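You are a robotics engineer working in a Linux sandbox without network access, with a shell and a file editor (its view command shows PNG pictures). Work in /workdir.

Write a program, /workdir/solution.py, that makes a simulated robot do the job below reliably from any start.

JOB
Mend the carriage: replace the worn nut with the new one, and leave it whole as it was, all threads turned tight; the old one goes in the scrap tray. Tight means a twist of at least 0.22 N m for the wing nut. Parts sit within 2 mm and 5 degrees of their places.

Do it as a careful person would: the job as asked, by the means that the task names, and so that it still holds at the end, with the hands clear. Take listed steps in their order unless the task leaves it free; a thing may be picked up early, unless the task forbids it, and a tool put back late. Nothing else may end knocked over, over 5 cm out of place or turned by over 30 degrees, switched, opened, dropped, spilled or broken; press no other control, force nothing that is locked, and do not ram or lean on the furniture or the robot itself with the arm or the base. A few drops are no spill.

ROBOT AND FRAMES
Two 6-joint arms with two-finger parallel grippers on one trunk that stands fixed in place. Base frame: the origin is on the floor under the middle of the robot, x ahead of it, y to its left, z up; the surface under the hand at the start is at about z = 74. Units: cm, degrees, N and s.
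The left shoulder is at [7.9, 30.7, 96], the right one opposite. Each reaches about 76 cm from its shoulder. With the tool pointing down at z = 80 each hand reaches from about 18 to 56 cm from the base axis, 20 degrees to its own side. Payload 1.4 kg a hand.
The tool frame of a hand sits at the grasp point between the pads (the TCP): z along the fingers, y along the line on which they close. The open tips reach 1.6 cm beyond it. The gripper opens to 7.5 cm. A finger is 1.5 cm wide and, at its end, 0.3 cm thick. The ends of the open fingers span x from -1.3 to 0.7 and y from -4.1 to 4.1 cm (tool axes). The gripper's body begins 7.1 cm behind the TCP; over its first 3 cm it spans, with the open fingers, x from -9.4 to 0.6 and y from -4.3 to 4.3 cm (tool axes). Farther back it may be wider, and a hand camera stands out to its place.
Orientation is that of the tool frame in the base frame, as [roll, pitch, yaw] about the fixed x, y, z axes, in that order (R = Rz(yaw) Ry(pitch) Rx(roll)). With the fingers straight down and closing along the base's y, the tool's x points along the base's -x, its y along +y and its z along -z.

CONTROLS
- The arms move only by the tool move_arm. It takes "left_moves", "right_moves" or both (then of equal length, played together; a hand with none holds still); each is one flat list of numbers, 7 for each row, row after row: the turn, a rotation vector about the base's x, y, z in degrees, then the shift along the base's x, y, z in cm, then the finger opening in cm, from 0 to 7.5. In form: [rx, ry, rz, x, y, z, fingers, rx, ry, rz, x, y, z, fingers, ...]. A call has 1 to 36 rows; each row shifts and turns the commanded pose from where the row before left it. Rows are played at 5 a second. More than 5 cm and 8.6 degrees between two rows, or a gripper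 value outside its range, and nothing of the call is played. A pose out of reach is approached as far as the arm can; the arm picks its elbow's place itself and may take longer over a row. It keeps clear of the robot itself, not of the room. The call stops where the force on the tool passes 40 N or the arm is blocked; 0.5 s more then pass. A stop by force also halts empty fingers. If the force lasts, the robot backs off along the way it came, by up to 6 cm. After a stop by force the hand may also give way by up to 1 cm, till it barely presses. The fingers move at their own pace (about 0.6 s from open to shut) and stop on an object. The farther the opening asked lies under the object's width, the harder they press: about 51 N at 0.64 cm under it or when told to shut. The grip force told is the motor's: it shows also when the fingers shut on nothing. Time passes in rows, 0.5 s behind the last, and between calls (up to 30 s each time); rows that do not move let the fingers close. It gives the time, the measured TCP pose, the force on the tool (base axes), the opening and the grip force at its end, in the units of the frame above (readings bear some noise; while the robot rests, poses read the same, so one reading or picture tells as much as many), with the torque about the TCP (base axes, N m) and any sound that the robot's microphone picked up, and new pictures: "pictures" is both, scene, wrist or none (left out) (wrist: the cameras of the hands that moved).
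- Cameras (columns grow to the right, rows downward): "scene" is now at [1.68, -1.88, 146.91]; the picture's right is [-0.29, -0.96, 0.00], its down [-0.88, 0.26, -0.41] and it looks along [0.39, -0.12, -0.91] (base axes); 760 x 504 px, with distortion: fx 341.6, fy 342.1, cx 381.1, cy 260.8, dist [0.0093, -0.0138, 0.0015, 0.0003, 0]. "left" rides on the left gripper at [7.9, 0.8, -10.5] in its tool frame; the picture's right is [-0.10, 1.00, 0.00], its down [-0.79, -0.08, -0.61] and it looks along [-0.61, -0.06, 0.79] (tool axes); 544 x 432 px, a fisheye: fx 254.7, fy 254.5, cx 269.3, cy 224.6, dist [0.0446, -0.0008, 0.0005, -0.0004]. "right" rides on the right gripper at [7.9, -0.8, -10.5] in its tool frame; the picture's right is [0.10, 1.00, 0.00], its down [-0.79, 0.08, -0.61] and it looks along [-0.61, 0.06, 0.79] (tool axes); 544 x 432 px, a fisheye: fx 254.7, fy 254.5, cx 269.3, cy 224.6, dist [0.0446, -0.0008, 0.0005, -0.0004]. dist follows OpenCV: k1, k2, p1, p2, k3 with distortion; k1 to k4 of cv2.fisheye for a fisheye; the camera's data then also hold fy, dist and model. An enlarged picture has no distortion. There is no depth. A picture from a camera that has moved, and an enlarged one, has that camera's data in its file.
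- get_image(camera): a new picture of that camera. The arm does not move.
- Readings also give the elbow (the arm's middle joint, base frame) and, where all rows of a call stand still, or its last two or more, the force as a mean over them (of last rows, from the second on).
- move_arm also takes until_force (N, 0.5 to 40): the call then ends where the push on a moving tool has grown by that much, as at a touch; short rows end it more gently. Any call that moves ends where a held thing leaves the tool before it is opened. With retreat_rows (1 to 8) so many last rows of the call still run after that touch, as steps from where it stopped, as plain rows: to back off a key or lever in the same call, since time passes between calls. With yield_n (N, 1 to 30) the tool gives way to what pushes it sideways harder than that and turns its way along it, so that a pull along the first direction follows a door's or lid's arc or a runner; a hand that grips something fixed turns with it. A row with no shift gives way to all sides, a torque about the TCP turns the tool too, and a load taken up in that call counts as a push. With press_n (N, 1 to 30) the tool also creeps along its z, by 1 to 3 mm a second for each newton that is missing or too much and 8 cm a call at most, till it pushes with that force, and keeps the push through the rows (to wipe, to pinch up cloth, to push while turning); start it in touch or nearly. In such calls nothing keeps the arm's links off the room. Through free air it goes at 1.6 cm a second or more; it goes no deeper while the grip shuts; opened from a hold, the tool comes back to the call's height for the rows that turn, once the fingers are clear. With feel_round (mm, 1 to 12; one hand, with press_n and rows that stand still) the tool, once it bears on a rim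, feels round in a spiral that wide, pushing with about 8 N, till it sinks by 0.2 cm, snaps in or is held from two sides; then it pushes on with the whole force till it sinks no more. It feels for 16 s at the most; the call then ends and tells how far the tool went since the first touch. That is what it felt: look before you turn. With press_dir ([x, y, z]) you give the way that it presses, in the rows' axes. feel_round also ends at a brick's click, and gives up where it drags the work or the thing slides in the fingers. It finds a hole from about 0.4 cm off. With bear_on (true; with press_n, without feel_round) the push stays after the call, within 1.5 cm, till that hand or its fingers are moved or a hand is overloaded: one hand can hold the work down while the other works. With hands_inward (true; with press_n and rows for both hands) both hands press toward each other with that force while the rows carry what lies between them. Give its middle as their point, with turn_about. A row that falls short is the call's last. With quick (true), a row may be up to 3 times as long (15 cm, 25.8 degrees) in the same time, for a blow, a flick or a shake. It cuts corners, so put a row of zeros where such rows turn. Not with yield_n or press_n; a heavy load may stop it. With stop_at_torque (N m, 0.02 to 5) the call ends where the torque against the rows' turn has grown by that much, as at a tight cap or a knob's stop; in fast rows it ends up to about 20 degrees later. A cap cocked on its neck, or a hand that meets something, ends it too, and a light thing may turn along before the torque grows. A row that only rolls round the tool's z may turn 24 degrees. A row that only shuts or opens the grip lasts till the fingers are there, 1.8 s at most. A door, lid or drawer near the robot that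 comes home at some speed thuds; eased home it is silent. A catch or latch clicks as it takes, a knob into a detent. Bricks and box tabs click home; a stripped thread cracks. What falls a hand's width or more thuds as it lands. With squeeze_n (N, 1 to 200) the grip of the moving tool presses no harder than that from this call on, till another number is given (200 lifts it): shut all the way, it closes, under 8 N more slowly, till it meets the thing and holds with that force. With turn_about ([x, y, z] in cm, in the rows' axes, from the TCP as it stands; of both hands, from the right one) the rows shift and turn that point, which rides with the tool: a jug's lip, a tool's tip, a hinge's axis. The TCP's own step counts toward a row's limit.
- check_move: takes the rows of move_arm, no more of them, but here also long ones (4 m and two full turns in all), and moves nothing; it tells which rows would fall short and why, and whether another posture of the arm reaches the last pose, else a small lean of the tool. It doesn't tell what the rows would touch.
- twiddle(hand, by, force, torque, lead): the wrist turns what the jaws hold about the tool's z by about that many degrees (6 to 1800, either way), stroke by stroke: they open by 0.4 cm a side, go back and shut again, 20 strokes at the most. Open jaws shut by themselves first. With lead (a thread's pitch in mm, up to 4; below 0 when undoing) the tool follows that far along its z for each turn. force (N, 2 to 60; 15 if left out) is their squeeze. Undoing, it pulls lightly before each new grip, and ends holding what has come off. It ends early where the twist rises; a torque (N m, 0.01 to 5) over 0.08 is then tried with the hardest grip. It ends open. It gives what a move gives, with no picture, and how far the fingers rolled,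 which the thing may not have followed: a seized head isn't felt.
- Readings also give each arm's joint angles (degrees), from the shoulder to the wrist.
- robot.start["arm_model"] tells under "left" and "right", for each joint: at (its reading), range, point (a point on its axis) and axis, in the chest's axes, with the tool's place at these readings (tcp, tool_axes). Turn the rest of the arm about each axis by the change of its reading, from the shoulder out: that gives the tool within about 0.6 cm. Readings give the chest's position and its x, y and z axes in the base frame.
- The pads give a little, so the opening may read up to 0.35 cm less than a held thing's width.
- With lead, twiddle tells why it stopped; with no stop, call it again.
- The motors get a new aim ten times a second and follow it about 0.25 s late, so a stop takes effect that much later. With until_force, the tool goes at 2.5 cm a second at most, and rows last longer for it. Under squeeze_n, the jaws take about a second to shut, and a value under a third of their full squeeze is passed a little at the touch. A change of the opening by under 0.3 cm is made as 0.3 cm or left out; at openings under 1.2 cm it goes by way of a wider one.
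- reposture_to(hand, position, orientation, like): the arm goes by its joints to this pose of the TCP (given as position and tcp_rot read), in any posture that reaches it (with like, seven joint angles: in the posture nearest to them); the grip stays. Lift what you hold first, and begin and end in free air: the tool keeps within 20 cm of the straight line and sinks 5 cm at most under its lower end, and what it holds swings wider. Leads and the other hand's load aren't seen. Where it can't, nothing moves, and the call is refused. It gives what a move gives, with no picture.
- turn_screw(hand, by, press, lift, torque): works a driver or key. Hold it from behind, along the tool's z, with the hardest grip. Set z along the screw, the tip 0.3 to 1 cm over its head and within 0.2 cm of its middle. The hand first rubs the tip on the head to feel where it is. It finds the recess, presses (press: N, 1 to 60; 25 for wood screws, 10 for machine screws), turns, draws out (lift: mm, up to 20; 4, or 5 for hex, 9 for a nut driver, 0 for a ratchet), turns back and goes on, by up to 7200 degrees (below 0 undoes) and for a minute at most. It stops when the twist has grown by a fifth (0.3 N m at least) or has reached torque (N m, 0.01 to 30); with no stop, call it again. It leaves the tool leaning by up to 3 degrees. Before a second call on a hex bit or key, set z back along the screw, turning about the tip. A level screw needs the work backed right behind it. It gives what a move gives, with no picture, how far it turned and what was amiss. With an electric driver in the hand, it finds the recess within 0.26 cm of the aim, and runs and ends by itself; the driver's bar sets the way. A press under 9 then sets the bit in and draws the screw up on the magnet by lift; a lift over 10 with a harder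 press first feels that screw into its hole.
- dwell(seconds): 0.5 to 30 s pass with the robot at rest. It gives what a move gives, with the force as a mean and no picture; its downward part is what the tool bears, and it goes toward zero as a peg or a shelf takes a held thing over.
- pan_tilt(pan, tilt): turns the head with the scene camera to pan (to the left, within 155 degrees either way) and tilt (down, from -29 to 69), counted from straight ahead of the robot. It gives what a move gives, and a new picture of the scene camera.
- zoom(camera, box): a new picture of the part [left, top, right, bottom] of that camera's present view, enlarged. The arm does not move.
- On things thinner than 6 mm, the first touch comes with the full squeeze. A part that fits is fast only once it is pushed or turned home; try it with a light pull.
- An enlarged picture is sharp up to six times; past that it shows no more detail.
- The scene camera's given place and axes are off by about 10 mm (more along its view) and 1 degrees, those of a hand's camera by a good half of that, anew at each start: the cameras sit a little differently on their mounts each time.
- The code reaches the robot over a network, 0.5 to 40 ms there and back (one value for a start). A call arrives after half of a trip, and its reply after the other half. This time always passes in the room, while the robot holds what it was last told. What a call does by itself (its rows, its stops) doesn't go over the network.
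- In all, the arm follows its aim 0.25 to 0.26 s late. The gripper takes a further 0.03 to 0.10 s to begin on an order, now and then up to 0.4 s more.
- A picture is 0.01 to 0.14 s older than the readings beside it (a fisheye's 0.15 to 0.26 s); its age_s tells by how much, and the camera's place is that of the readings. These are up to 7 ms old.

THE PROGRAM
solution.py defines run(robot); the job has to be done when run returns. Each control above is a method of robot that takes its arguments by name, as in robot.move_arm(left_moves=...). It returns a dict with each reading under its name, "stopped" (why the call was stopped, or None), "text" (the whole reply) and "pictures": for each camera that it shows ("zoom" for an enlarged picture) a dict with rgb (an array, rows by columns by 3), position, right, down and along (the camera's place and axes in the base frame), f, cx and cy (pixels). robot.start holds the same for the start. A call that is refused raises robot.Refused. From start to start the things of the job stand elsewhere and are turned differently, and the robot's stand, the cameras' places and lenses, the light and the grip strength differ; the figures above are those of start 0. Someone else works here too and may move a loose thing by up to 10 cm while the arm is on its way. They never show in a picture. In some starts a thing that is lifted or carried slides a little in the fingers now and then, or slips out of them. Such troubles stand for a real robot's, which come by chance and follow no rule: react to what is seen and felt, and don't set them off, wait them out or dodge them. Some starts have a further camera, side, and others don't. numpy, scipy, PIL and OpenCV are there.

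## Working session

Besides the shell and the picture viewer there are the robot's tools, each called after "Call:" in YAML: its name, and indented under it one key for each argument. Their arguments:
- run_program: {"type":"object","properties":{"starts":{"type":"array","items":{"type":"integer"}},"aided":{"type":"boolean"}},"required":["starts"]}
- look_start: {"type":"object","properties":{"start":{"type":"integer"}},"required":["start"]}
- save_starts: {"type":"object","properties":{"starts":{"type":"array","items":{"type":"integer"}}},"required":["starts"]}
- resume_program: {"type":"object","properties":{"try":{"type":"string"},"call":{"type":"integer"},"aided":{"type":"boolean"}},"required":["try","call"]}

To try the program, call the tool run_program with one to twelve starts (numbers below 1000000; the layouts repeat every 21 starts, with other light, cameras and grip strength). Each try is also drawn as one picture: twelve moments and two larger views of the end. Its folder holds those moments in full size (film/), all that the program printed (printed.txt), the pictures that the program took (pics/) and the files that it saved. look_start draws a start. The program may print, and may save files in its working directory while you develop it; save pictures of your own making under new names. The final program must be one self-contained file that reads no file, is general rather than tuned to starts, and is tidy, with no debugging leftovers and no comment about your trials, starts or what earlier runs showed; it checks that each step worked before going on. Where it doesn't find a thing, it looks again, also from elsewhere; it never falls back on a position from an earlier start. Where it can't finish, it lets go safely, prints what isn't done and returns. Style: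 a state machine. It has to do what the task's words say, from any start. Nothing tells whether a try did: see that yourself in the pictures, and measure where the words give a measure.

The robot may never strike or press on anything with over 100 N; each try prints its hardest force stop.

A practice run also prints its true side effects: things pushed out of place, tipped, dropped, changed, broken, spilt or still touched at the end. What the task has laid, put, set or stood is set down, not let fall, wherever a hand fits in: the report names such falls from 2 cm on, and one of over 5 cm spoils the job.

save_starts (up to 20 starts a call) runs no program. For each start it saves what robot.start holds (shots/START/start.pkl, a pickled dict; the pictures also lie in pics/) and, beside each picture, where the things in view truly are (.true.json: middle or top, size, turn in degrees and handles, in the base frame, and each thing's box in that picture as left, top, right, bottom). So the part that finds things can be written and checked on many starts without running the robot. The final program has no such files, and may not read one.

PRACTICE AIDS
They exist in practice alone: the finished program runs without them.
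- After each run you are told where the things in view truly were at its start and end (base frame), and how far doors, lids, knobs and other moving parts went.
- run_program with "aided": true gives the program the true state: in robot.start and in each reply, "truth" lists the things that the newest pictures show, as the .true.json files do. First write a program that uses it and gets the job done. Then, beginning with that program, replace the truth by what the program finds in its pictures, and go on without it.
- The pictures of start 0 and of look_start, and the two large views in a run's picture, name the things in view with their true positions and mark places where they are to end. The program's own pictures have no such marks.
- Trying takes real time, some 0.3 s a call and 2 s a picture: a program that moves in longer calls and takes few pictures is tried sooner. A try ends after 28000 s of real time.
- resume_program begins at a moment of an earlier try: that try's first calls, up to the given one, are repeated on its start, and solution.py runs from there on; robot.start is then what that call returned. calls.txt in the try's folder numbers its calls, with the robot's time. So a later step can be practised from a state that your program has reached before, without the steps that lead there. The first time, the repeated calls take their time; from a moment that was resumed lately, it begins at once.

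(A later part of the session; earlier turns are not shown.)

```bash
cd /workdir/dev && cat p5_bench.py
```

```text
# ---------------------------------------------------------------- the things on the table

TABLE = 74.
TRUNK = 18.         # the robot's own body reaches this far forward
CELL = .25
GRID = np.stack(np.meshgrid(np.arange(TRUNK, 80, CELL), np.arange(-62, 56, CELL), indexing='ij'), -1)
UPRIGHT = spread(1.5, 1.5, 5, .5, .5, .5)
ANYHOW = spread(6, 6, 6, .5, .5, .5)
LOOSE = spread(10, 10, 20, 1.5, 1.5, 1.5)
ROUGH = spread(4, 4, 5, 3, 3, 3)
ON_STUD = spread(1.5, 1.5, 10, .05, .05, .3)
TUMBLED = 35        # degrees of tilt


def on_grid(layer, points):
    index = np.round((points[..., :2] - GRID[0, 0]) / CELL).astype(int)
    return layer[tuple(np.moveaxis(np.clip(index, 0, np.array(layer.shape) - 1), -1, 0))]


def at_height(height):
    return np.dstack([GRID, np.full(GRID.shape[:2], TABLE + height)])


def chart(view, camera, height):
    """Blueness and lightness of a level plane in the picture; the table's are 1, and white has no blueness."""
    X = carry(inv(camera), at_height(height))
    red, green, blue = np.moveaxis(view.colours(view.project(X)), -1, 0)
    seen = view.shows(X) & (red + green + blue > 30) & (norm(X, axis=-1) < 3 * (camera[2, 3] - TABLE))
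    blueness = 2 * np.log((blue + 1) / (red + 1))
    table = seen & (blueness > .3)
    if not table.any():
        raise Setback('the table is not in view')
    table &= blueness > np.percentile(blueness[table], 80) - .4
    return [np.where(seen, layer, np.nan)
            for layer in (1 + blueness - np.median(blueness[table]), green / np.median(green[table]))]


def patches(mask, low, high):
    """Connected parts of a chart's mask whose area lies between low and high."""
    count, labels, stats, _ = cv2.connectedComponentsWithStats(mask.astype(np.uint8))
    return [labels == i for i in range(1, count) if low < stats[i, cv2.CC_STAT_AREA] * CELL ** 2 < high]


class Thing:
    """A thing rests at a pose, rides in a hand at an offset, or is lost."""

    def __init__(self, name, shape):
        self.name, self.shape, self.grip = name, shape, shape.grips[0]
        self.rest, self.holder, self.offset, self.gap, self.lost = None, None, None, None, True

    @property
    def pose(self):
        return self.holder.hand @ self.offset if self.holder else self.rest

    @property
    def tumbled(self):
        return self.shape.side_grip is not None and self.rest is not None and tilt(self.rest) > TUMBLED

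    def lay(self, M):
        if self.holder:
            self.holder.load = None
        self.rest, self.holder, self.lost = M, None, False

    def ride(self, arm):
        """The closing fingers have centred the thing and squared it to their pads."""
        offset = inv(arm.hand) @ self.pose
        middle, square = carry(offset, self.grip.middle), np.zeros(3)
        if self.grip.yaw is not None:
            across = (offset @ turn(z=self.grip.yaw))[:3, 1]
            square = np.degrees(np.cross(across * np.sign(across[1]), (0, 1, 0)))
        self.offset = pose(middle * (1, 0, 1)) @ turn(*square) @ pose(-middle) @ offset
        self.holder, self.gap, arm.load = arm, arm.width, self

    def headings(self, step):
        """Guesses at the heading of a lost thing; all of them look the same after half a turn."""
        return np.arange(-90, 90, step) + (0 if self.pose is None else heading(self.pose))

    def corners(self, margin=0.):
        a, b, height = self.shape.size
        return np.array(list(product((-a - margin, a + margin), (-b - margin, 0, b + margin), (0, height))))

    def grasp(self, M, yaw, lean, over=0.):
        """The tool's pose for a grip on this thing resting at M, or this far over it; the hand follows its tilt."""
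        if self.tumbled:
            H = tool_at(carry(M, self.grip.middle), yaw, lean) @ shift(-.1, 0, -.8)
            return shift(z=over + max(0, TABLE + .1 - carry(H, hand_points(0))[:4, 2].min())) @ H
        upright = flat(M, M[2, 3])
        tips = carry(upright, self.grip.middle) + (0, 0, over + .5 * np.sin(np.radians(abs(lean))))
        return M @ inv(upright) @ tool_at(tips, yaw, lean) @ shift(-.1, 0, -1.6)


class Bench:
    """What the hands' cameras have shown of the table and the things on it."""

    def __init__(self):
        self.carriage, self.tray = Thing('carriage', WHOLE_CARRIAGE), Thing('scrap tray', TRAY)
        self.plate = Thing('keeper plate', PLATE)
        self.worn, self.new = Thing('worn nut', WORN_NUT), Thing('new nut', NEW_NUT)
        self.wings = [Thing('wing nut', WING_NUT) for _ in STUDS]
        self.things = [self.carriage, self.tray, self.plate, self.worn, self.new, *self.wings]
        self.free = np.zeros(GRID.shape[:2], bool)
        self.white = self.free.copy()
        self.leaflet = np.zeros(self.free.shape)

    def seat(self, thing):
        """Where a part belongs on the carriage."""
        if thing in self.wings:
            return self.carriage.pose @ shift(0, STUDS[self.wings.index(thing)], WING_SEAT)
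        return self.carriage.pose @ shift(z=PLATE_SEAT if thing is self.plate else NUT_SEAT)

    def height(self, thing):
        return thing.pose[2, 3] - self.seat(thing)[2, 3]

    def is_over_seat(self, thing, within=1.):
        return not thing.lost and norm((thing.pose - self.seat(thing))[:2, 3]) < within

    def is_seated(self, thing):
        return self.is_over_seat(thing, .25) and self.height(thing) < .25 and tilt(thing.pose) < 3

    def is_scrapped(self):
        if self.worn.lost or self.tray.lost:
            return False
        return np.abs((inv(self.tray.pose) @ self.worn.pose)[:3, 3]).max() < 4.5

    def others(self, thing):
        return [other for other in self.things if other is not thing and not other.lost]

    def heights(self, points, margin, but=None):
        """How high the things reach under these points."""
        top = np.where(points[..., 0] < TRUNK, 25, on_grid(self.leaflet, points)) + TABLE
        for thing in self.others(but):
            if not thing.holder:
                X = carry(inv(flat(thing.pose, 0)), points)
                for S in thing.shape.solids:
                    inside = (X @ S[:-2, :3].T + S[:-2, 3]).max(-1) < margin
                    top = np.maximum(top, inside * (thing.pose[2, 3] - S[-2, 3] + SINK))
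        return top

    def map(self, arm, view):
        """Note the bare table, and the leaflet as a slope that rises from its front edge."""
        blueness, lightness = chart(view, arm.camera, 0)
        self.free |= blueness > .75
        self.white |= (np.abs(blueness) < .5) & (lightness > 1.4) & (GRID[..., 0] > 30)
        self.leaflet[:] = 0
        unknown = self.heights(at_height(0), 3.) == TABLE
        outline = np.zeros(self.free.shape, np.uint8)
        for patch in patches(self.white & ~self.free & unknown, 25, np.inf):
            cv2.fillConvexPoly(outline, cv2.convexHull(cv2.findNonZero(patch.astype(np.uint8))), 1)
        outline = cv2.dilate(outline & ~self.free, cv2.getStructuringElement(cv2.MORPH_ELLIPSE, (15, 15)))
        self.leaflet = outline * np.minimum(2 + 2.75 * CELL * np.cumsum(outline, axis=0), 27)

    def sight(self, arm, thing, guesses, offsets, doubt, view=None, least=None):
        """Fit the thing's edges near one of the guessed poses, moved by one of the offsets."""
        doffsets = offsets  # DEV
        step = max(np.diff(np.unique(offsets)).max(initial=0), .05)
        if view is None:
            reach = np.abs(offsets).max()
            view = arm.zoom(np.vstack([carry(M, thing.corners(reach)) for M in guesses]), 10)
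        to_camera = inv(arm.camera)
        blockers = placed(hand_solids(arm.width), inv(arm.mount))
        for other in self.others(thing):
            blockers += placed(other.shape.solids, to_camera @ other.pose)
        gap = float(np.clip(.7 * step * view.f[0] / norm((to_camera @ guesses[0])[:3, 3]), 2, 8))
        model, offsets = thing.shape.edges, offsets @ to_camera[:3, :3].T
        best = fit(view, to_camera @ guesses[0], model, doubt, (10, 6, 4, 3, 3), blockers)
        starts = [to_camera @ M for M in guesses]
        for _ in range(1 + (thing is self.new)):
            if best.share > .92 and best.count >= 50:
                break
            for M in scan(view, starts, offsets, model, gap, blockers, keep=3 + len(starts) // 200):
                match = fit(view, M, model, doubt, (round(3 * gap) + 2, round(1.5 * gap) + 2, 4, 3, 3), blockers)
                best = max(best, match, key=lambda match: match.count * match.share)
            starts, offsets = [best.M @ turn(z=angle) for angle in sweep(90, 6)], lattice(.05, .05, .05, .05)
        dsight(self, arm, thing, guesses, doffsets, doubt, view, best)  # DEV
        return best if best.share > (least or thing.shape.least) and best.count >= 30 else None

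    def see_carriage(self, arm, view=None):
        """Correct the arm's filter by the carriage, if enough of it is in view."""
        C = self.carriage.pose
        X = carry(inv(arm.camera) @ C, self.carriage.corners())
        shown = arm.lens.shows(X).sum()
        eye = (inv(C) @ arm.camera)[:3, 3]
        if shown < 4 or norm(eye) > 48 or eye[2] < WING_SEAT + .35 * norm(eye[:2]):
            return False
        match = self.sight(arm, self.carriage, [C], lattice(.2, .8, .8), UPRIGHT, view)
        if not (match and norm((arm.camera @ match.M - C)[:3, 3]) < (1.5 if match.share > .85 else .5)):
            guesses = [C @ turn(z=angle) for angle in sweep(4, 4)]
            match = shown >= 8 and self.search_carriage(arm, guesses, lattice(.4, 3.2, 3.2, 2.4))
        if match:
            arm.learn(C, match)
        return bool(match)

    def search_carriage(self, arm, guesses, offsets):
        """A rough match, which a closer picture has to bear out."""
        rough = self.sight(arm, self.carriage, guesses, offsets, ROUGH, least=.45)
        if rough:
            guesses = [arm.camera @ pose(stretch * rough.M[:3, 3]) @ rough.M for stretch in sweep(.12, .03)]
            match = self.sight(arm, self.carriage, guesses, lattice(.2, .8, .8, .4), ROUGH, least=.83)
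            if match and match.count > 80 and tilt(arm.camera @ match.M) < 12:
                return match
        return None

    def cover(self, covered):
        """Count the plate's outline among the carriage's edges while it lies on its seat."""
        self.carriage.shape = BARE_CARRIAGE
        if covered:
            plate = flat(inv(self.carriage.pose) @ self.plate.pose, PLATE_SEAT)
            self.carriage.shape = replace(BARE_CARRIAGE, edges=partial(whole_carriage_edges, plate=plate))

    def accept(self, arm, thing, match, least=0.):
        """Take a match for the thing at rest, if it is one: upright on a level surface, or clearly seen on one."""
        if not match:
            return False
        M = arm.camera @ match.M
        if any(other.shape is thing.shape and norm((other.pose - M)[:2, 3]) < 1.5 for other in self.others(thing)):
            return False
        floor = TABLE if thing is self.tray else float(self.heights(M[:3, 3], 0, thing))
        if tilt(M) < 6 and abs(M[2, 3] - floor) < 1.2 and floor < TABLE + .5:
            arm.learn(flat(M, floor), match, loose=True)
            thing.lay(flat(arm.camera @ match.M, floor))
            return True
        X = carry(M, thing.corners(-.6))
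        supported = X[:, 2].min() > TABLE - 2 and (X[:, 2] - self.heights(X, .5, thing)).min() < 1
        if supported and match.share > least and match.count > 45:
            thing.lay(M)
            return True
        return False

    def see_again(self, arm, thing):
        """Measure a thing close to where it was last known to rest."""
        guesses = [spin(thing.pose, angle) for angle in sweep(8, 8)]
        if tilt(thing.pose) > 8:
            match = self.sight(arm, thing, guesses, lattice(.15, 1.5, 1.5, 1.2), LOOSE, least=.45)
            return self.accept(arm, thing, match)
        if self.is_over_seat(thing):
            return self.see_near_seat(arm, thing, max(1., 2 * self.height(thing)))
        return any(self.accept(arm, thing, self.sight(arm, thing, guesses, offsets, UPRIGHT))
                   for offsets in (lattice(.1, 1, 1), lattice(.15, 2.4, 2.4)))

    def see_near_seat(self, arm, thing, rise):
        """Measure a part that lies on the carriage, up to rise over its seat."""
        low = flat(thing.pose, self.seat(thing)[2, 3] + rise / 2)
        match = self.sight(arm, thing, [low @ turn(z=angle) for angle in sweep(5, 5)],
                           lattice(.1, .3, .3, rise / 2), UPRIGHT)
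        if match:
            thing.lay(arm.camera @ match.M)
        return bool(match)

    def see_on_stud(self, arm, wing):
        """Measure a wing nut's angle and height on its stud."""
        seat = self.seat(wing)
        view = arm.zoom(carry(seat, lattice(4, 4, 4)), 25)
        if not self.see_carriage(arm, view):
            self.see_plate_again(arm)
        guesses = [seat @ shift(z=.4) @ turn(z=angle) for angle in range(0, 180, 6)]
        for play in (0, .16):
            match = self.sight(arm, wing, guesses, lattice(.08, play, play, .56), ON_STUD, view)
            if match:
                wing.lay(arm.camera @ match.M)
                return True
        return False

    def see_plate_again(self, arm):
        """The plate may have shifted within its play."""
        self.cover(False)
        if self.see_carriage(arm):
            self.see_near_seat(arm, self.plate, .2)
        self.cover(True)

    def see_held(self, arm):
        """Measure how the load sits in the fingers."""
        thing, grip = arm.load, arm.hand @ shift(z=1.2)
        for turns, reach in ((sweep(12, 4), .6), (sweep(40, 5), 1.2)):
            guesses = [grip @ turn(y=angle) @ inv(grip) @ thing.pose for angle in turns]
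            match = self.sight(arm, thing, guesses, lattice(.1, reach, 0, reach) @ arm.hand[:3, :3].T, ANYHOW)
            if match:
                thing.offset = arm.mount @ match.M
                return True
        return False

    def candidates(self, arm, thing, view):
        """Middles of the patches of colour that may be this thing, the nearest to its last place first."""
        shape = WHOLE_CARRIAGE if thing is self.carriage else thing.shape
        height = WING_SEAT if thing is self.carriage else shape.size[2] / 2
        blueness, cells = chart(view, arm.camera, height)[0], at_height(height)
        mask = (shape.tint[0] < blueness) & (blueness < shape.tint[1])
        if thing is not self.carriage:
            eye, known = arm.camera[:3, 3], placed(hand_solids(arm.width, .5), arm.hand)
            for other in self.others(thing):
                if (other.shape.tint == GREY) == (shape.tint == GREY):
                    known += placed([S - (0, 0, 0, .3) for S in other.shape.solids], other.pose)
            mask[mask] = ~hidden(eye + (cells[mask] - eye) * (eye[2] - TABLE) / (eye[2] - TABLE - height), eye, known)
        mask = cv2.medianBlur(mask.astype(np.uint8), 5)
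        middles = [cells[patch].mean(0) for patch in patches(mask, shape.area / 4, shape.area * 2.5)]
        middles = [p for p in middles if not on_grid(self.leaflet, p)]
        last = arm.hand if thing.pose is None else thing.pose
        return sorted(middles, key=lambda p: norm(p - last[:3, 3]))[:4]

    def hunches_standing(self, thing, middles):
        """Guesses, offsets and doubt for a thing that stands on the table at one of these middles."""
        step, reach = (.4, 3.2) if thing.shape.area > 50 else (.15, 1.5)
        for x, y, _ in middles:
            guesses = [shift(x, y, TABLE) @ turn(z=angle) for angle in thing.headings(10)]
            yield guesses, lattice(step, reach, reach), UPRIGHT

    def hunches_on_top(self, thing):
        """The same for the level tops of the other things round its last place."""
        places = lattice(CELL, 11, 11) + flat(thing.pose, 0)[:3, 3]
        floors = self.heights(places, 0, thing)
        for floor, count in zip(*np.unique(floors, return_counts=True)):
            if TABLE < floor < TABLE + 5 and count * CELL ** 2 > 15:
                level = places[floors == floor]
                middle = level[np.argmin(norm(level - level.mean(0), axis=1))]
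                guesses = [pose(middle) @ shift(z=floor) @ turn(z=angle) for angle in thing.headings(12)]
                yield guesses, level - middle, ANYHOW

    def hunches_tumbled(self, thing, middles, eye):
        """The same for a part that leans on something or lies on its side."""
        half, flat_part = thing.shape.size[2] / 2, thing is self.plate
        turns = [R @ turn(z=angle) for R in attitudes(75 if flat_part else 180)
                 for angle in thing.headings(10 if flat_part else 20)]
        offsets = lattice(.4, 2, 2) if flat_part else lattice(.15, .9, .9)
        for middle in middles:
            ray = middle + np.linspace(.4, 0, 30)[:, None] * (eye - middle)
            middle = ray[ray[:, 2] < self.heights(ray, 0, thing) + half + .7][0]
            yield [pose(middle) @ R @ shift(z=-half) for R in turns], offsets, LOOSE

    def spot(self, arm, thing, hunches):
        """Follow the hunches and take the best match; one that stands upright on something has to be clear."""
        matches = []
        for match in filter(None, (self.sight(arm, thing, *hunch) for hunch in hunches)):
            matches.append(match)
            if match.share > .95 and match.count > 70:
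                break
        return any(self.accept(arm, thing, match, .82 * (tilt(arm.camera @ match.M) < 8))
                   for match in sorted(matches, key=lambda match: -match.count * match.share))

    def spot_on_seat(self, arm, thing):
        """See if a lost part has dropped back to where it belongs."""
        seat = self.seat(thing)
        if thing is self.tray or norm((thing.pose - seat)[:2, 3]) > 12:
            return False
        if thing in self.wings:
            return self.see_on_stud(arm, thing)
        guesses = [seat @ shift(z=1) @ turn(z=angle) for angle in sweep(10, 5)]
        match = self.sight(arm, thing, guesses, lattice(.2, 1.2, 1.2, 1.2), ANYHOW, least=.85)
        if match:
            thing.lay(arm.camera @ match.M)
        return bool(match)

    def search(self, arm, thing, close):
        """Try every way of spotting a lost thing; close to its last place, also on top of the others."""
        self.see_carriage(arm)
        middles = self.candidates(arm, thing, arm.look())
        hunches = list(self.hunches_standing(thing, middles))
        if thing is not self.tray:
            hunches += self.hunches_tumbled(thing, middles[:2], arm.camera[:3, 3])
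            hunches += self.hunches_on_top(thing) if close else []
        return close and self.spot_on_seat(arm, thing) or self.spot(arm, thing, hunches)

    def call_roll(self, arm):
        """Notice a thing that has been moved by the bare table in its place."""
        view = arm.look()
        for thing in self.others(arm.load):
            if abs(thing.pose[2, 3] - TABLE) < .1:
                blueness = chart(view, arm.camera, thing.shape.size[2] / 2)[0]
                if (on_grid(blueness, carry(thing.pose, lattice(CELL, 1.5, 1.5))) > .75).all():
                    thing.lost = True
                    raise Setback(f'the {thing.name} has been moved')

    def spot_carriage(self, arm):
        """Search a wide picture for the carriage while the camera's pose is still rough."""
        eye = arm.camera[:3, 3]
        for middle in self.candidates(arm, self.carriage, arm.look()):
            guesses = [pose(middle + stretch * (middle - eye)) @ shift(z=-WING_SEAT) @ turn(z=angle)
                       for stretch in sweep(.14, .07) for angle in range(-90, 90, 6)]
            match = self.search_carriage(arm, guesses, lattice(.6, 4.2, 4.2))
            if match:
                if self.carriage.lost:
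                    self.carriage.lay(flat(arm.camera @ match.M, TABLE))
                    for part in (self.plate, self.worn, *self.wings):
                        part.lay(self.seat(part))
                flip = round(heading(inv(self.carriage.pose) @ arm.camera @ match.M) / 180) * 180
                arm.learn(self.carriage.pose @ turn(z=flip), match)
                return
```

```bash
cd /workdir/dev && cat p3_models.py && cat dbg.py && cat x7.py && cat s.sh
```

```text
# ---------------------------------------------------------------- shapes

def finger_edges(width):
    """The fingers' outer edges and ends as the hand's camera sees them."""
    edges = []
    for s in (-1, 1):
        for sections in (((1.35, .33), (-.6, .668)), ((-1.2, .792), (-3.5, 1.735))):
            ends = [(.62 - .006 * z, s * (width / 2 + thick), z) for z, thick in sections]
            edges.append(line(*ends[::-s], DARK, 10))
        y = s * (width / 2 + .19)
        edges.append(line((.61, y + .04, 1.6), (.61, y - .04, 1.6), DARK, 3))
    return np.vstack(edges)


FINGER = [(1.6, -.4, .3), (-.85, -2.8, .7), (-3.5, -7, 1.8), (-4.5, -9.4, 4)]  # z, back edge's x, thickness


def hand_solids(width, grow=.2):
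    fingers = [hull([(x, s * (width / 2 + y), z) for z, back, thick in FINGER[i:i + 2]
                     for x in (.65, back) for y in (0, thick)], grow) for s in (-1, 1) for i in range(3)]
    return fingers + [hull(list(product((-9.4, .8), (-8, 8), (-4.5, -12))))]


def hand_points(width):
    """Points on the underside of the hand and its camera; the first four are the fingertips."""
    fingers = [(x, s * (width / 2 + thick), z) for z, back, thick in FINGER for x in (.6, back) for s in (-1, 1)]
    body = product((.6, -4.4, -9.6), (-3, 0, 3), [-5.5])
    camera = product((2, 5, 7.5, 9.5), (-1.5, 1.5), [-10.8])
    return np.array([*fingers, *body, *camera])


@dataclass
class Grip:
    opening: float
    width: float
    middle: tuple            # of the fingertips, in the thing's frame
    yaw: float = None        # None for a round thing


@dataclass
class Shape:
    """A kind of thing, in a frame on its underside with y along its length."""
    edges: callable          # eye -> edge samples
    solids: list             # prisms that cover it
    size: tuple              # half width, half length, height
    tint: tuple              # range of its blueness, the table's being 1
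    area: float              # of its patch of colour from above
    grips: tuple = (None,)   # the usual one, then spares for a cramped place
    side_grip: Grip = None   # for when it has tumbled
    least: float = .72       # share of its edges that a match must have


SINK = .06          # solids end this far under a top, so as not to hide its edges


def block(a, b, r, z0, z1, centre=(0, 0)):
    return prism(rounded(a + .08, b + .08, r, centre=centre), z0, z1 - SINK)


STUDS = (-6.4, 6.4)
PITCH = .125        # of the studs' thread
THREAD = .7         # height over the plate at which a wing nut comes off its thread
PLATE_SEAT, NUT_SEAT, WING_SEAT, STUD_TOP, TRAY_FLOOR = 4., 3.2, 4.8, 5.93, .4

BASE_RIM = rounded(4.99, 10.48, 0, .4)
SCREW_RIMS = np.vstack([circle(.5, (x, y), 12) for x in (-3.895, 3.895) for y in (-9.39, 9.39)])
BOSS_RIM, LOBE_RIM = rounded(2.9, 3.39, .5), rounded(1.59, 7.99, .8)
BODY_RIM = np.r_[BOSS_RIM[(np.abs(BOSS_RIM[:, 0]) > 1.8)], LOBE_RIM[np.abs(LOBE_RIM[:, 1]) > 3.6]]
POCKET_RIM = rounded(2.275, 2.575, 0)
BODY = [block(2.9, 3.4, .5, 1.2, 4), block(1.6, 8, .8, 1.2, 4)] + [block(.4, .4, .4, 4, STUD_TOP, (0, y)) for y in STUDS]
PLATE_RIM = rounded(2.5, 8, .9)
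WING = [(.64, .4), (.82, .38), (1.3, .6), (1.58, .85), (1.795, 1.15), (1.905, 1.8), (1.742, 2.115), (1.55, 2.19),
        (1.098, 2.19), (.642, 1.17)]
WING_SPAN = 3.8
WING_PARTS = [np.array([(x, s * r, z) for r, z in WING for x in (-.19, .19)]) for s in (-1, 1)]
WING_PARTS.append(lathe((.72, 0), (.853, .13), (.853, 1.075)))
WING_HULLS = [hull(part, -.02) for part in WING_PARTS]
FLANGE_RIM = np.array([(2.19 * np.sign(x), y, np.sign(x), 0) if abs(x) > 2.19 else (x, y, nx, ny)
                       for x, y, nx, ny in circle(2.485, count=60)])
BARREL = lathe((1.8, .8), (1.8, 3.88), (1.65, 4))
BARREL_HULL = [hull(BARREL, -.02)]
NUT_PARTS = [BARREL, slab(FLANGE_RIM, 0, .8)]
NUT_HULLS = [hull(part, -.02) for part in NUT_PARTS]
FITTED_PARTS = [block(1.8, 1.8, 1.8, 4, 7.2), block(2.55, 8, .9, 4, 4.8)] \
    + [block(.9, 1.9, .9, 4.8, 7, (0, y)) for y in STUDS]
TRAY_CORNERS = slab(rounded(6, 6.5, 1), 0, 2.8)


def bare_carriage_edges(eye):
    edges = np.r_[rim(BASE_RIM[~facing(BASE_RIM, eye)], 1.16, NOT_BLUE), rim(SCREW_RIMS, 1.25, DARK),
                  rim(BODY_RIM, 3.98, LIGHT), rim(POCKET_RIM, 3.98, DARK)]
    return unhidden(edges, eye, BODY)


def whole_carriage_edges(eye, plate=shift(z=PLATE_SEAT)):
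    outline = plate_edges(eye)
    outline[:, :3] = carry(plate, outline[:, :3])
    return unhidden(np.r_[bare_carriage_edges(eye), outline], eye, FITTED_PARTS)


def plate_edges(eye):
    return rim(PLATE_RIM, .755, WARM)


def wing_nut_edges(eye):
    top = circle(.845, count=40)
    rings = [rim(top[facing(top, eye)], 1.07, LIGHT), rim(circle(.43), 1.07, DARK)]
    return unhidden(np.vstack([silhouette(part, eye, ANY, .12) for part in WING_PARTS] + rings), eye, WING_HULLS)


def ring_edges(z):
    return np.r_[rim(circle(1.66), z + 4.01, RED), rim(circle(1.14), z + 4.01, -RED)]


def barrel_edges(eye):
    edges = silhouette(BARREL, eye, ANY, .25)
    return edges[edges[:, 2] > 1.2]


def tumbled_nut_edges(eye):
    bores = [rim(circle(1.), z, ANY) for z in (0, 4)]
    return unhidden(np.vstack([silhouette(part, eye, ANY, .25) for part in NUT_PARTS] + bores), eye, NUT_HULLS)


def shows_top(eye):
    return eye[2] > 4 + .15 * norm(eye[:2])


def worn_nut_edges(eye):
    if not shows_top(eye):
        return tumbled_nut_edges(eye)
    sides = barrel_edges(eye)
    return np.r_[sides[sides[:, 2] < 3.8], ring_edges(0)]


def new_nut_edges(eye):
    if not shows_top(eye):
        return tumbled_nut_edges(eye)
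    top, bore, near = circle(1.8, count=40), circle(1.), facing(FLANGE_RIM, eye)
    flange = np.r_[rim(FLANGE_RIM[near], .8, BRIGHT_RED), rim(FLANGE_RIM[~near], .8, WARM)]
    return np.r_[barrel_edges(eye), unhidden(flange, eye, BARREL_HULL),
                 rim(top[facing(top, eye)], 3.88, ANY), rim(bore[~facing(bore, eye)], 3.85, ANY)]


def tray_edges(eye):
    return silhouette(TRAY_CORNERS, eye, WARM, .4)


ORANGE, BROWN, GREY = (-np.inf, -.6), (-np.inf, -.3), (-.8, .65)
NUT_SOLIDS = [block(2.2, 2.5, 2, 0, .8), block(1.8, 1.8, 1.8, .8, 4)]
TRAY_SOLIDS = [block(6, 6.5, 0, 0, TRAY_FLOOR)] + [block(.15, 6.5, 0, 0, 2.8, (x, 0)) for x in (-5.85, 5.85)] \
    + [block(6, .15, 0, 0, 2.8, (0, y)) for y in (-6.35, 6.35)]
WHOLE_CARRIAGE = Shape(whole_carriage_edges, BODY + [block(5, 10.5, 0, 0, 1.2)], (5, 10.5, 6), ORANGE, 85)
BARE_CARRIAGE = Shape(bare_carriage_edges, WHOLE_CARRIAGE.solids, (5, 10.5, 6), GREY, 210)
PLATE_GRIPS = [Grip(6.6, 5., (0, 0, .2), 90.)] + [Grip(7.5, 6.3, (0, y, .2), 0.) for y in (-4.85, 4.85)]
PLATE = Shape(plate_edges, [block(2.5, 8, .9, 0, .8)], (2.5, 8, .8), ORANGE, 70, PLATE_GRIPS)
WING_NUT = Shape(wing_nut_edges, [block(.85, .85, .85, 0, 1.1), block(.2, 1.9, .2, .4, 2.2)], (.85, 1.9, 2.2),
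                 GREY, 4, [Grip(5.4, 1.7, (0, 0, .3), 90.)], Grip(5.4, WING_SPAN, (0, 0, 1.6), 0.), .6)
WORN_NUT = Shape(worn_nut_edges, NUT_SOLIDS, (2.5, 2.5, 4), BROWN, 24,
                 [Grip(5.2, 3.6, (0, 0, 1.8))], Grip(6.4, 3.6, (0, 0, 2.8)))
NEW_NUT = replace(WORN_NUT, edges=new_nut_edges, tint=ORANGE)
TRAY = Shape(tray_edges, TRAY_SOLIDS, (6, 6.5, 2.8), ORANGE, 170)


import pickle, time, os, traceback, sys
from PIL import Image
np.set_printoptions(precision=2, suppress=True, linewidth=190)
SIGHTS=[];RESUME=None;DR=[None]
class Rec:
    def __init__(s,robot):
        s.r=robot;s.start=robot.start;s.Refused=robot.Refused;s.log=[];s.n=0;s.last=robot.start;s.truth={};s.npic=0;s.base=0
        s.keep('start',{},robot.start)
    def keep(s,name,kw,r):
        c=dict(r);c['pictures']={k:{a:b for a,b in p.items() if a!='rgb'} for k,p in (r.get('pictures') or {}).items()}
        s.log.append((name,kw,c));s.t=r.get('time_s',getattr(s,'__dict__').get('t',0))
        if r.get('truth'): s.truth=r['truth']
        for l in r['text'].split('\n'):
            if name=='move_arm' and not l.startswith(('left','right','chest','head','time','truth')): log('   #',s.n,l[:200])
    def __getattr__(s,name):
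        def call(**kw):
            r=getattr(s.r,name)(**kw);s.n+=1;s.keep(name,kw,r);return r
        return call
    def save(s):
        pickle.dump(s.log,open('log.pkl','wb'));pickle.dump(SIGHTS,open('sights.pkl','wb'))
def dtruth(name,near=None):
    T=[t for t in DR[0].truth if t['name']==name and 'centre' in t] if DR[0] else []
    if near is not None: T=sorted(T,key=lambda t:norm(np.array(t['centre'][:2])-near[:2,3]))[:1]
    return [(t['centre'],t['yaw'],t['tilt']) for t in T]
def dp(M): return f"{M[:3,3]} h{heading(M):.1f} t{tilt(M):.1f}"
def dsight(bench,arm,thing,guesses,offsets,doubt,view,best):
    if not DR[0]: return
    n=DR[0].n
    SIGHTS.append(dict(n=n,side=arm.side,thing=bench.things.index(thing),guesses=guesses,offsets=offsets,doubt=doubt,hand=arm.hand,mount=arm.mount,width=arm.width,
        poses=[None if t.lost else t.pose for t in bench.things],bare=cshape(bench),M=best and best.M,count=best and best.count,share=best and best.share,held=thing.holder is not None))
    if not best.count: log(f'  [{n}] {thing.name}: nothing');return
    W=arm.camera@best.M;C=bench.carriage.pose
    if thing is bench.carriage and C is not None:
        d=untwist(inv(C)@W)
        if best.share<.85 or norm(d[3:])>.25 or best.count<45: log(f'  [{n}] {arm.side[0]} carriage {best.count} {best.share:.2f} off {d}')
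    else: log(f"  [{n}] {arm.side[0]} {thing.name} {best.count} {best.share:.2f} {dp(W if C is None else inv(C)@W)}",f"held, slid {untwist(inv(thing.pose)@W)}" if thing.holder else '',dtruth(thing.name,W))
def cshape(b):
    sh=b.carriage.shape
    return True if sh is BARE_CARRIAGE else False if sh is WHOLE_CARRIAGE else sh.edges.keywords['plate']
def setshape(b,c): b.carriage.shape=BARE_CARRIAGE if c is True else WHOLE_CARRIAGE if c is False else replace(BARE_CARRIAGE,edges=partial(whole_carriage_edges,plate=c))
def dplan(thing,plan): log('PLAN',thing.name,plan and (round(float(plan.cost),2),plan.arm.side,plan.lean,round(plan.yaw),dp(plan.goal)))
def dwindow(w): log('WINDOW',w.arm.side,w.lean,w.low,w.high)
def dstroke(t): log(f"    grip yaw {t.yaw:.0f} {'tips' if t.by_tips else 'hub'} w {t.arm.width} h {t.height:.3f} lag {t.lag[3:]} t {DR[0].t}")
def dtug(arm,before): log(f'    [{DR[0].n}] tug {arm.hand[2,3]-before[2,3]:.2f} F',arm.reply[arm.side+'_wrist_force'])
def dtwists(t,tw): log('    twists',round(t.yaw),t.arm.width,' '.join(f'{x*100:.0f}' for x in tw))
def dinsert(bench,arm,thing,goal): log(f'  [{DR[0].n}] INSERT',thing.name,untwist(inv(goal)@thing.pose),'lag',(arm.reading-arm.aim)[:3,3],'F',arm.reply[arm.side+'_wrist_force'],dtruth(thing.name,thing.pose))
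MAXSET=[12]
def dsetback(job,n):
    log('  TB',' < '.join(f.name for f in traceback.extract_tb(sys.exc_info()[2])[::-1]));print('  at call',DR[0].n)
    if n>=MAXSET[0]: raise SystemError('stop')
def log(*a):
    with open('detail.txt','a') as f: _print(*a,file=f)
_print=print
def print(*a): log(*a);_print(*a)
def dstate(job,state):
    r=DR[0];log('STATE',state,'call',r.n+getattr(r,'base',0),'t',r.t,'cpu',round(time.process_time()))
    b=job.bench
    D=dict(state=state,arms=[{k:v for k,v in a.__dict__.items() if k not in('robot','chain','lens','load','reply')} for a in job.arms],things=[(t.rest,t.lost) for t in b.things],
        job={k:v for k,v in job.__dict__.items() if k not in('arms','bench')},maps=(b.free,b.white,b.leaflet),bare=cshape(b),start=r.start)
    pickle.dump(D,open(f'state_{r.n+getattr(r,"base",0)}.pkl','wb'))
def dresume(job,state):
    if not RESUME: return job,state
    D=DR[0].D
    for a,d in zip(job.arms,D['arms']): a.__dict__.update(d)
    b=job.bench;job.__dict__.update(D['job'])
    for t,(rest,lost) in zip(b.things,D['things']): t.rest,t.lost=rest,lost
    b.free,b.white,b.leaflet=D['maps']
    setshape(b,D['bare'])
    return job,D['state']
def dextra(job): pass

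def cycles(job,count=14):
    b=job.bench;rng=np.random.default_rng(int(time.time()*1000)%100000)
    wing=min(b.wings,key=lambda w:abs(w.pose[1,3]))
    done=0
    try:
        for k in range(count):
            t=Turner(job,wing);t.undo();done+=1
            arm=t.arm
            print('OFF',k,DR[0].n)
            lean=t.lean
            goal=flat(b.seat(wing),b.seat(wing)[2,3])@turn(z=heading(inv(b.seat(wing))@wing.pose)-yaw_of(arm.hand)+rng.uniform(t.low+15,t.high-15))
            job.insert(arm,goal)
            t=Turner(job,wing);t.approach()
            for i in range(rng.integers(2,5)):
                t.grip(-1,STROKE_SQUEEZE);t.turn_to(t.low,PRESS_UP*t.nearly_off);arm.grip(wing.grip.opening)
            t.look();arm.lift(HOVER)
    except Setback as e:
        print('FAILED',done,DR[0].n,e);log('  TB',' < '.join(f.name for f in traceback.extract_tb(sys.exc_info()[2])[::-1]))
    raise SystemError('stop')
PRESS_UP=globals().get('PRESS',.35)
Job.take_off_wing_nuts=cycles
#!/bin/bash
# s.sh RUN from to : detail lines between call numbers
awk -v a=$2 -v b=$3 '{if(match($0,/\[[0-9]+\]/)){n=substr($0,RSTART+1,RLENGTH-2)+0} if(n>=a&&n<=b)print}' ../runs/$1/detail.txt | grep -v "^ *File\|^    [a-z]*[_.(= ].*(\|Traceback\|^ *[~^]\|^$\|run_path" | cut -c1-${4:-170}
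```

```bash
cd /workdir/dev && cat p1_geom.py p2_vision.py
```

```text
import copy
from dataclasses import dataclass, replace
from functools import partial
from itertools import product

import cv2
import numpy as np
from scipy.ndimage import gaussian_filter1d, maximum_filter1d
from scipy.spatial import ConvexHull

inv = np.linalg.inv
norm = np.linalg.norm


# ---------------------------------------------------------------- poses (cm, degrees)

def rot(vector):
    return cv2.Rodrigues(np.radians(np.asarray(vector, float)))[0]


def rotvec(R):
    return np.degrees(cv2.Rodrigues(np.ascontiguousarray(R[:3, :3]))[0].ravel())


def pose(p=(0, 0, 0), R=None):
    M = np.eye(4)
    M[:3, 3] = p
    if R is not None:
        M[:3, :3] = R
    return M


def shift(x=0., y=0., z=0.):
    return pose((x, y, z))


def turn(x=0., y=0., z=0.):
    return pose(R=rot((x, y, z)))


def twist(v):
    """Pose from a rotation vector and a shift."""
    return pose(v[3:6], rot(v[:3]))


def untwist(M):
    return np.r_[rotvec(M), M[:3, 3]]


def step_to(A, B):
    """The turn and the shift, in base axes, that take A to B."""
    return np.r_[rotvec(B @ inv(A)), B[:3, 3] - A[:3, 3]]


def stepped(A, step):
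    return pose(A[:3, 3] + step[3:], rot(step[:3]) @ A[:3, :3])


def carry(M, points):
    return np.asarray(points, float) @ M[:3, :3].T + M[:3, 3]


def heading(M):
    return np.degrees(np.arctan2(M[1, 0] - M[0, 1], M[0, 0] + M[1, 1]))


def tilt(M):
    return np.degrees(np.arccos(np.clip(M[2, 2], -1, 1)))


def wrap(angle, period=360.):
    return (angle + period / 2) % period - period / 2


def blend(A, B, u):
    return stepped(A, u * step_to(A, B))


def spread(*sigmas):
    return np.diag(np.square(sigmas, dtype=float))


def lattice(step, x, y, z=0.):
    """Points in a box about the origin, with these half sizes."""
    return np.array(list(product(*(step * np.arange(-round(h / step), round(h / step) + 1) for h in (x, y, z)))))


def sweep(limit, step):
    """Values up to the limit on either side of zero, the smallest first."""
    return sorted(np.arange(-limit, limit + step / 2, step), key=abs)


def attitudes(most, step=15):
    """Turns that tip a thing in any direction, by up to this many degrees."""
    return [turn(z=way) @ turn(y=angle) @ turn(z=-way) for angle in range(0, most + 1, step)
            for way in np.linspace(0, 360, int(360 / step * np.sin(np.radians(angle))) + 1, endpoint=False)]


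def tool_at(p, yaw=0., lean=0.):
    """Tool pose with the fingers down, leaning away from the hand's camera."""
    return pose(p) @ turn(z=yaw) @ turn(y=180 - lean)


def yaw_of(H):
    return np.degrees(np.arctan2(-H[0, 1], H[1, 1]))


def flat(M, z):
    """The upright pose at height z that is nearest to M."""
    return shift(M[0, 3], M[1, 3], z) @ turn(z=heading(M))


def spin(H, angle):
    """H turned about the vertical through its own origin."""
    return pose(H[:3, 3], rot((0, 0, angle)) @ H[:3, :3])


def between(A, B, step=4., swing=7.5):
    """Tool poses from A to B; the yaw never passes behind the wrist."""
    a, b = yaw_of(A), yaw_of(B)
    A, B = spin(A, -a), spin(B, -b)
    count = int(max(norm(B[:3, 3] - A[:3, 3]) / step, np.hypot(b - a, norm(rotvec(B @ inv(A)))) / swing)) + 1
    return [spin(blend(A, B, u), a + u * (b - a)) for u in np.arange(1, count + 1) / count]


class Chain:
    """Kinematics of one arm."""
    MOVING = [0, 1, 3, 4, 5, 6]
    LEAST_BEND = 14.    # of the elbow; a straighter arm shakes and misreads forces

    def __init__(self, model, chest):
        self.points = np.array(model['point'])[self.MOVING] + chest
        axes = np.array(model['axis'])[self.MOVING]
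        self.axes = axes / norm(axes, axis=1)[:, None]
        self.home = np.array(model['at'])[self.MOVING]
        self.low, self.high = np.array(model['range'])[self.MOVING].T
        upper, lower = np.diff(self.points[1:4], axis=0)
        self.low[2] = self.home[2] - np.degrees(np.arccos(upper @ lower / norm(upper) / norm(lower))) + self.LEAST_BEND
        self.tool = pose(np.array(model['tcp']) + chest, rot(rotvec(np.array(model['tool_axes']).T)))

    def forward(self, q):
        """Tool pose, and its Jacobian (turn, then shift, per degree) in the base frame."""
        R, t = np.eye(3), np.zeros(3)
        axes, points = np.empty((6, 3)), np.empty((6, 3))
        for j in range(6):
            axes[j], points[j] = R @ self.axes[j], R @ self.points[j] + t
            Q = rot(self.axes[j] * (q[j] - self.home[j]))
            t = t + R @ (self.points[j] - Q @ self.points[j])
            R = R @ Q
        H = pose(t, R) @ self.tool
        return H, np.r_[axes.T, np.radians(np.cross(axes, H[:3, 3] - points)).T]

    def inverse(self, H, q, offset=0.):
        """Joint readings near q that give H, and how far they miss it."""
        scale = np.array([.35, .35, .35, 1, 1, 1])
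        q = np.array(q, float)
        for _ in range(30):
            now, J = self.forward(q + offset)
            miss = scale * np.r_[rotvec(H @ inv(now)), H[:3, 3] - now[:3, 3]]
            if norm(miss) < 2e-3:
                break
            J = J * scale[:, None]
            for _ in range(2):
                step = np.linalg.solve(J.T @ J + 2e-4 * np.eye(6), J.T @ miss)
                J = J * ~(((q <= self.low) & (step < 0)) | ((q >= self.high) & (step > 0)))
            moved = np.clip(q + step * 20 / max(20, np.abs(step).max()), self.low, self.high)
            if np.abs(moved - q).max() < 5e-3:
                break
            q = moved
        return q, norm(miss)


# ---------------------------------------------------------------- pictures and edge fitting

# Colour weights that are higher inside an outline than outside it; ANY takes any contrast.
WARM = np.array([1., 0, -1])
BRIGHT_RED = np.array([1., 0, 0])
RED = np.array([.5, -1, .5])
NOT_BLUE = np.array([0, 2., -2])
LIGHT = np.ones(3) / 3
DARK = -LIGHT
ANY = np.zeros(3)


class View:
    """A picture and its lens."""

    def __init__(self, picture):
        self.rgb = np.asarray(picture['rgb'], np.float32)
        self.size = np.array(self.rgb.shape[1::-1])
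        self.f = np.array([picture['f'], picture.get('fy', picture['f'])])
        self.centre = np.array([picture['cx'], picture['cy']])
        self.fisheye = np.array(picture['dist'][:4]) if picture.get('model') == 'fisheye' else None

    def bend(self, angle):
        return angle * (1 + sum(k * angle ** (2 * i + 2) for i, k in enumerate(self.fisheye)))

    def project(self, X):
        if self.fisheye is None:
            return X[..., :2] / np.maximum(X[..., 2:], .5) * self.f + self.centre
        r = norm(X[..., :2], axis=-1, keepdims=True) + 1e-9
        return X[..., :2] / r * self.bend(np.minimum(np.arctan2(r, X[..., 2:]), 1.6)) * self.f + self.centre

    def rays(self, uv):
        xy = (np.asarray(uv, float) - self.centre) / self.f
        if self.fisheye is not None:
            r = norm(xy, axis=-1, keepdims=True) + 1e-9
            angles = np.linspace(0, 1.5, 200)
            xy = xy / r * np.tan(np.interp(r, self.bend(angles), angles))
        return np.concatenate([xy, np.ones_like(xy[..., :1])], -1)

    def shows(self, X, margin=4):
        uv = self.project(X)
        return (X[..., 2] > 2) & (uv > margin).all(-1) & (uv < self.size - 1 - margin).all(-1)

    def blurred(self, sigma):
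        soft = copy.copy(self)
        soft.rgb = cv2.GaussianBlur(self.rgb, (0, 0), sigma)
        return soft

    def colours(self, uv):
        flat = np.asarray(uv, np.float32).reshape(len(uv), -1, 2)
        out = cv2.remap(self.rgb, flat[..., 0], flat[..., 1], cv2.INTER_LINEAR, borderMode=cv2.BORDER_REPLICATE)
        return out.reshape(uv.shape[:-1] + (3,))


def rounded(a, b, r, step=.3, centre=(0, 0)):
    """Outline of a rounded rectangle: rows of x, y and the outward normal."""
    rows = []
    for k, corner in enumerate([(a - r, b - r), (r - a, b - r), (r - a, r - b), (a - r, r - b)]):
        n = np.array([np.cos(k * np.pi / 2), np.sin(k * np.pi / 2)])
        length = 2 * ((a if k % 2 else b) - r)
        count = round(length / step)
        for i in range(count):
            rows.append([*(corner + r * n + np.array([n[1], -n[0]]) * length * (1 - (i + .5) / count)), *n])
        count = round(r * np.pi / 2 / step)
        for i in range(count):
            angle = (k + (i + .5) / count) * np.pi / 2
            n = np.array([np.cos(angle), np.sin(angle)])
            rows.append([*(corner + r * n), *n])
    return np.array(rows) + [*centre, 0, 0]


def circle(r, centre=(0, 0), count=24):
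    angle = (np.arange(count) + .5) * 2 * np.pi / count
    n = np.c_[np.cos(angle), np.sin(angle)]
    return np.c_[r * n + centre, n]


def rim(outline, z, colour):
    """Edge samples (point, tangent, colour weights) of an outline at height z."""
    n = len(outline)
    return np.c_[outline[:, :2], np.broadcast_to(z, n), -outline[:, 3], outline[:, 2], np.zeros(n),
                 np.tile(colour, (n, 1))]


def line(a, b, colour, count):
    """Edge samples from a to b, with the inside on their left as the camera sees them."""
    a, b = np.array(a, float), np.array(b, float)
    return np.c_[np.linspace(a, b, count), np.tile(np.r_[(b - a) / norm(b - a), colour], (count, 1))]


def facing(outline, eye):
    return ((eye[:2] - outline[:, :2]) * outline[:, 2:]).sum(1) > 0


def lathe(*profile, centre=(0, 0)):
    """Corner points of a round part from its (radius, height) profile."""
    return np.vstack([rim(circle(r, centre, 48), z, ANY)[:, :3] for r, z in profile])


def slab(outline, z0, z1):
    return np.vstack([rim(outline, z, ANY)[:, :3] for z in (z0, z1)])


def silhouette(corners, eye, colour, step):
    """Edge samples round a convex part as it is seen from the eye."""
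    rays = corners - eye
    along = rays.mean(0)
    u = np.cross(along, (.6, .8, .01))
    v = np.cross(along, u)
    image = rays @ np.c_[u / norm(u), v / norm(v)] / (rays @ along)[:, None] * (along @ along)
    ring = ConvexHull(image).vertices[::-1]
    ring = np.r_[ring, ring[0]]
    ends = np.r_[0, np.cumsum(norm(np.diff(image[ring], axis=0), axis=1))]
    at = np.interp(np.arange(step / 2, ends[-1], step), ends, np.arange(len(ring)))
    a, b = corners[ring[at.astype(int)]], corners[ring[at.astype(int) + 1]]
    return np.c_[a + (at % 1)[:, None] * (b - a), (b - a) / norm(b - a, axis=1)[:, None], np.tile(colour, (len(at), 1))]


def prism(outline, z0, z1, grow=0.):
    """A convex solid as rows of half spaces."""
    o = outline[np.unique(outline[:, 2:].round(2), axis=0, return_index=True)[1]]
    sides = np.c_[o[:, 2:], np.zeros(len(o)), -(o[:, :2] * o[:, 2:]).sum(1) - grow]
    return np.r_[sides, [[0, 0, 1, -z1 - grow], [0, 0, -1, z0]]]


def hull(points, grow=0.):
    return np.unique(ConvexHull(points).equations.round(5), axis=0) - [0, 0, 0, grow]


def placed(solids, M):
    return [S @ inv(M) for S in solids]


def hidden(points, eye, solids):
    out = np.zeros(len(points), bool)
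    for S in solids:
        depth, rate = points @ S[:, :3].T + S[:, 3], (eye - points) @ S[:, :3].T
        t = -depth / np.where(np.abs(rate) < 1e-9, 1e-9, rate)
        out |= np.where(rate >= 0, t, 1).min(1) > np.maximum(np.where(rate < 0, t, 0).max(1), .004)
    return out


def unhidden(edges, eye, solids):
    return edges[~hidden(edges[:, :3], eye, solids)]


def normals(view, M, edges):
    """Pixel, tangent and outward normal of every sample."""
    uv = view.project(carry(M, edges[:, :3]))
    t = view.project(carry(M, edges[:, :3] + .01 * edges[:, 3:6])) - uv
    t /= norm(t, axis=1)[:, None] + 1e-12
    return uv, t, np.c_[-t[:, 1], t[:, 0]]


def strength(step, edges):
    """How much a colour step from outside to inside speaks for each edge."""
    colour = edges[:, 6:]
    return np.where(colour.any(1), (step * colour).sum(-1), norm(step, axis=-1) / 1.7)


def visible(view, M, model, blockers):
    eye = inv(M)[:3, 3]
    edges = unhidden(model(eye), eye, placed(blockers, inv(M)))
    return edges[view.shows(carry(M, edges[:, :3]))]


def scan(view, guesses, offsets, model, gap, blockers=(), keep=1):
    """The guesses, each moved by its best offset, whose edges stand out most; gap is in pixels."""
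    soft, ranked = view.blurred(gap / 2), []
    for M in guesses:
        edges = visible(view, M, model, blockers)
        if len(edges) >= 8:
            n = gap * normals(view, M, edges)[2]
            uv = view.project(carry(M, edges[:, :3]) + offsets[:, None])
            score = np.tanh(strength(soft.colours(uv - n) - soft.colours(uv + n), edges) / 25).mean(1)
            ranked.append((score.max(), pose(offsets[score.argmax()]) @ M))
    return [M for _, M in sorted(ranked, key=lambda entry: -entry[0])[:keep]]


def search(view, M, edges, reach):
    """Where the picture has each edge, within reach pixels of the model."""
    offsets = np.arange(-reach - 3, reach + 3.1, .5)
    uv, t, n = normals(view, M, edges)
    grid = (uv[:, None, None] + offsets[:, None, None] * n[:, None, None]
            + np.array([-1.5, 0, 1.5])[:, None] * t[:, None, None])
    slope = 2 * gaussian_filter1d(view.colours(grid).mean(2), 2, axis=1, order=1, mode='nearest')
    g = strength(-slope.swapaxes(0, 1), edges).T
    core = g[:, 6:-6]
    peaks = np.where((core >= g[:, 5:-7]) & (core >= g[:, 7:-5]), core, 0)
    k = np.argmax(peaks * np.exp(-.5 * (offsets[6:-6] / reach) ** 2), 1)
    i = np.arange(len(edges))
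    a, b, c = g[i, k + 5], g[i, k + 6], g[i, k + 7]
    offset = offsets[k + 6] + .5 * np.clip(.5 * (a - c) / np.minimum(a - 2 * b + c, -1e-6), -1, 1)
    return uv + offset[:, None] * n, n, peaks[i, k] > 2


class Match:
    """A fitted pose in the camera's frame, with its support and its information matrix."""

    def __init__(self, M, count=0, share=0., information=None):
        self.M, self.count, self.share, self.information = M, count, share, information


def fit(view, guess, model, doubt, reaches=(12, 7, 4, 3, 3), blockers=(), start=None):
    """Fit model(eye) -> edges to the picture; doubt is the covariance of the guess."""
    M = guess if start is None else start
    prior = inv(doubt)
    for reach in reaches:
        edges = visible(view, M, model, blockers)
        if len(edges) < 8:
            return Match(M)
        points = edges[:, :3]
        found, n, clear = search(view, M, edges, reach)
        for tolerance in (.6, .4, .3, .25):
            X = carry(M, points)
            uv = view.project(X)
            error = ((found - uv) * n).sum(1)
            g = np.stack([((view.project(X + 1e-3 * axis) - uv) * n).sum(1) for axis in M[:3, :3].T], 1) * 1e3
            J = np.c_[np.radians(np.cross(points, g)), g]
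            s = max(1., reach * tolerance)
            w = clear / (1 + (error / s) ** 2) ** 2 / (1.5 * s) ** 2
            information = J.T @ (J * w[:, None])
            M = M @ twist(np.linalg.solve(information + prior, J.T @ (w * error) - prior @ untwist(inv(guess) @ M)))
    good = clear & (np.abs(((found - view.project(carry(M, points))) * n).sum(1)) < 1.5)
    match = Match(M, good.sum(), good.mean(), information)
    match.debug = (view, points, good)  # DEV
    return match
```

```bash
cd /workdir/dev && ls ../runs | tail -20 && for s in 206 225 227 221; do echo "== $s"; cat ../runs/044_start$s/printed.txt | grep -v "^ *File\|^    " | head -30; done; cat t3.py; cat build.py; cat tail.py; cat x2.py
```

```text
039_start192
040_start192
041_start192
042_start192
043_start195
043_start210
043_start212
043_start214
043_start215
043_start217
043_start219
043_start221
043_start223
043_start225
043_start227
043_start229
044_start206
044_start221
044_start225
044_start227
== 206
OFF 0 268
OFF 1 362
OFF 2 451
OFF 3 571
FAILED 4 673 a wing nut is not seen on its stud
STOPPED
== 225
OFF 0 245
FAILED 1 331 the right arm was stopped: stopped in row 6 (right hand): the held thing left the tool; the commanded pose is now the measured one
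STOPPED
== 227
OFF 0 270
   regrip 314 0.0 [-0.1  -0.04 -0.85]
OFF 1 364
OFF 2 458
OFF 3 555
OFF 4 681
OFF 5 774
OFF 6 883
OFF 7 995
OFF 8 1118
OFF 9 1253
OFF 10 1380
OFF 11 1474
OFF 12 1566
OFF 13 1693
FAILED 14 1738 a wing nut is not seen on its stud
STOPPED
== 221
OFF 0 259
OFF 1 395
OFF 2 497
OFF 3 631
OFF 4 753
OFF 5 855
OFF 6 947
OFF 7 1059
OFF 8 1167
OFF 9 1295
OFF 10 1415
OFF 11 1529
OFF 12 1671
OFF 13 1795
STOPPED
import pickle,sys,numpy as np
np.set_printoptions(precision=2,suppress=True,linewidth=200)
log=pickle.load(open(f'/workdir/runs/{sys.argv[1]}/log.pkl','rb'))
a,b=(int(sys.argv[2]),int(sys.argv[3])) if len(sys.argv)>2 else (1,len(log))
for i,(n,kw,r) in list(enumerate(log))[a:b]:
    s='right' if 'right_moves' in kw else 'left'
    if n=='move_arm':
        M=np.reshape(kw[s+'_moves'],(-1,7))
        print(i,r['time_s'],s[0],len(M),M[:,:6].sum(0),M[-1,6],'->',r[s+'_position'],r[s+'_tcp_rot'],'w',r[s+'_grip_width'],r[s+'_gripper_force'],'F',r[s+'_wrist_force'],'T',r[s+'_torque'][2],r['stopped'] or '',[l for l in r['text'].split('\n') if 'ound' in l or 'eard' in l])
    else: print(i,n)
import sys,re
parts=''.join(open(f'/workdir/dev/{p}.py').read() for p in('p1_geom','p2_vision','p3_models','p4_arm','p5_bench','p6_job','p7_states'))
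if sys.argv[1:2]==['final']:
    out=''.join(l for l in parts.splitlines(True) if '# DEV' not in l)
else:
    out=parts+open('/workdir/dev/dbg.py').read()
    for a in sys.argv[1:]:
        if a.endswith('.py'): out+=open('/workdir/dev/'+a).read()
        else: r,n=a.split(':');out+=f'RESUME=({r!r},{n})\n'
    out+=open('/workdir/dev/tail.py').read()
open('/workdir/solution.py','w').write(out);compile(out,'solution.py','exec')


_run=run
def run(robot):
    r=DR[0]=Rec(robot)
    if RESUME:
        r.D=pickle.load(open(f'/workdir/runs/{RESUME[0]}/state_{RESUME[1]}.pkl','rb'));r.start=r.D['start'];r.base=RESUME[1]
    try: _run(r)
    except SystemError: print('STOPPED')
    except Exception: print(traceback.format_exc()[-900:])
    finally: r.save()
MAXSET[0]=4
```

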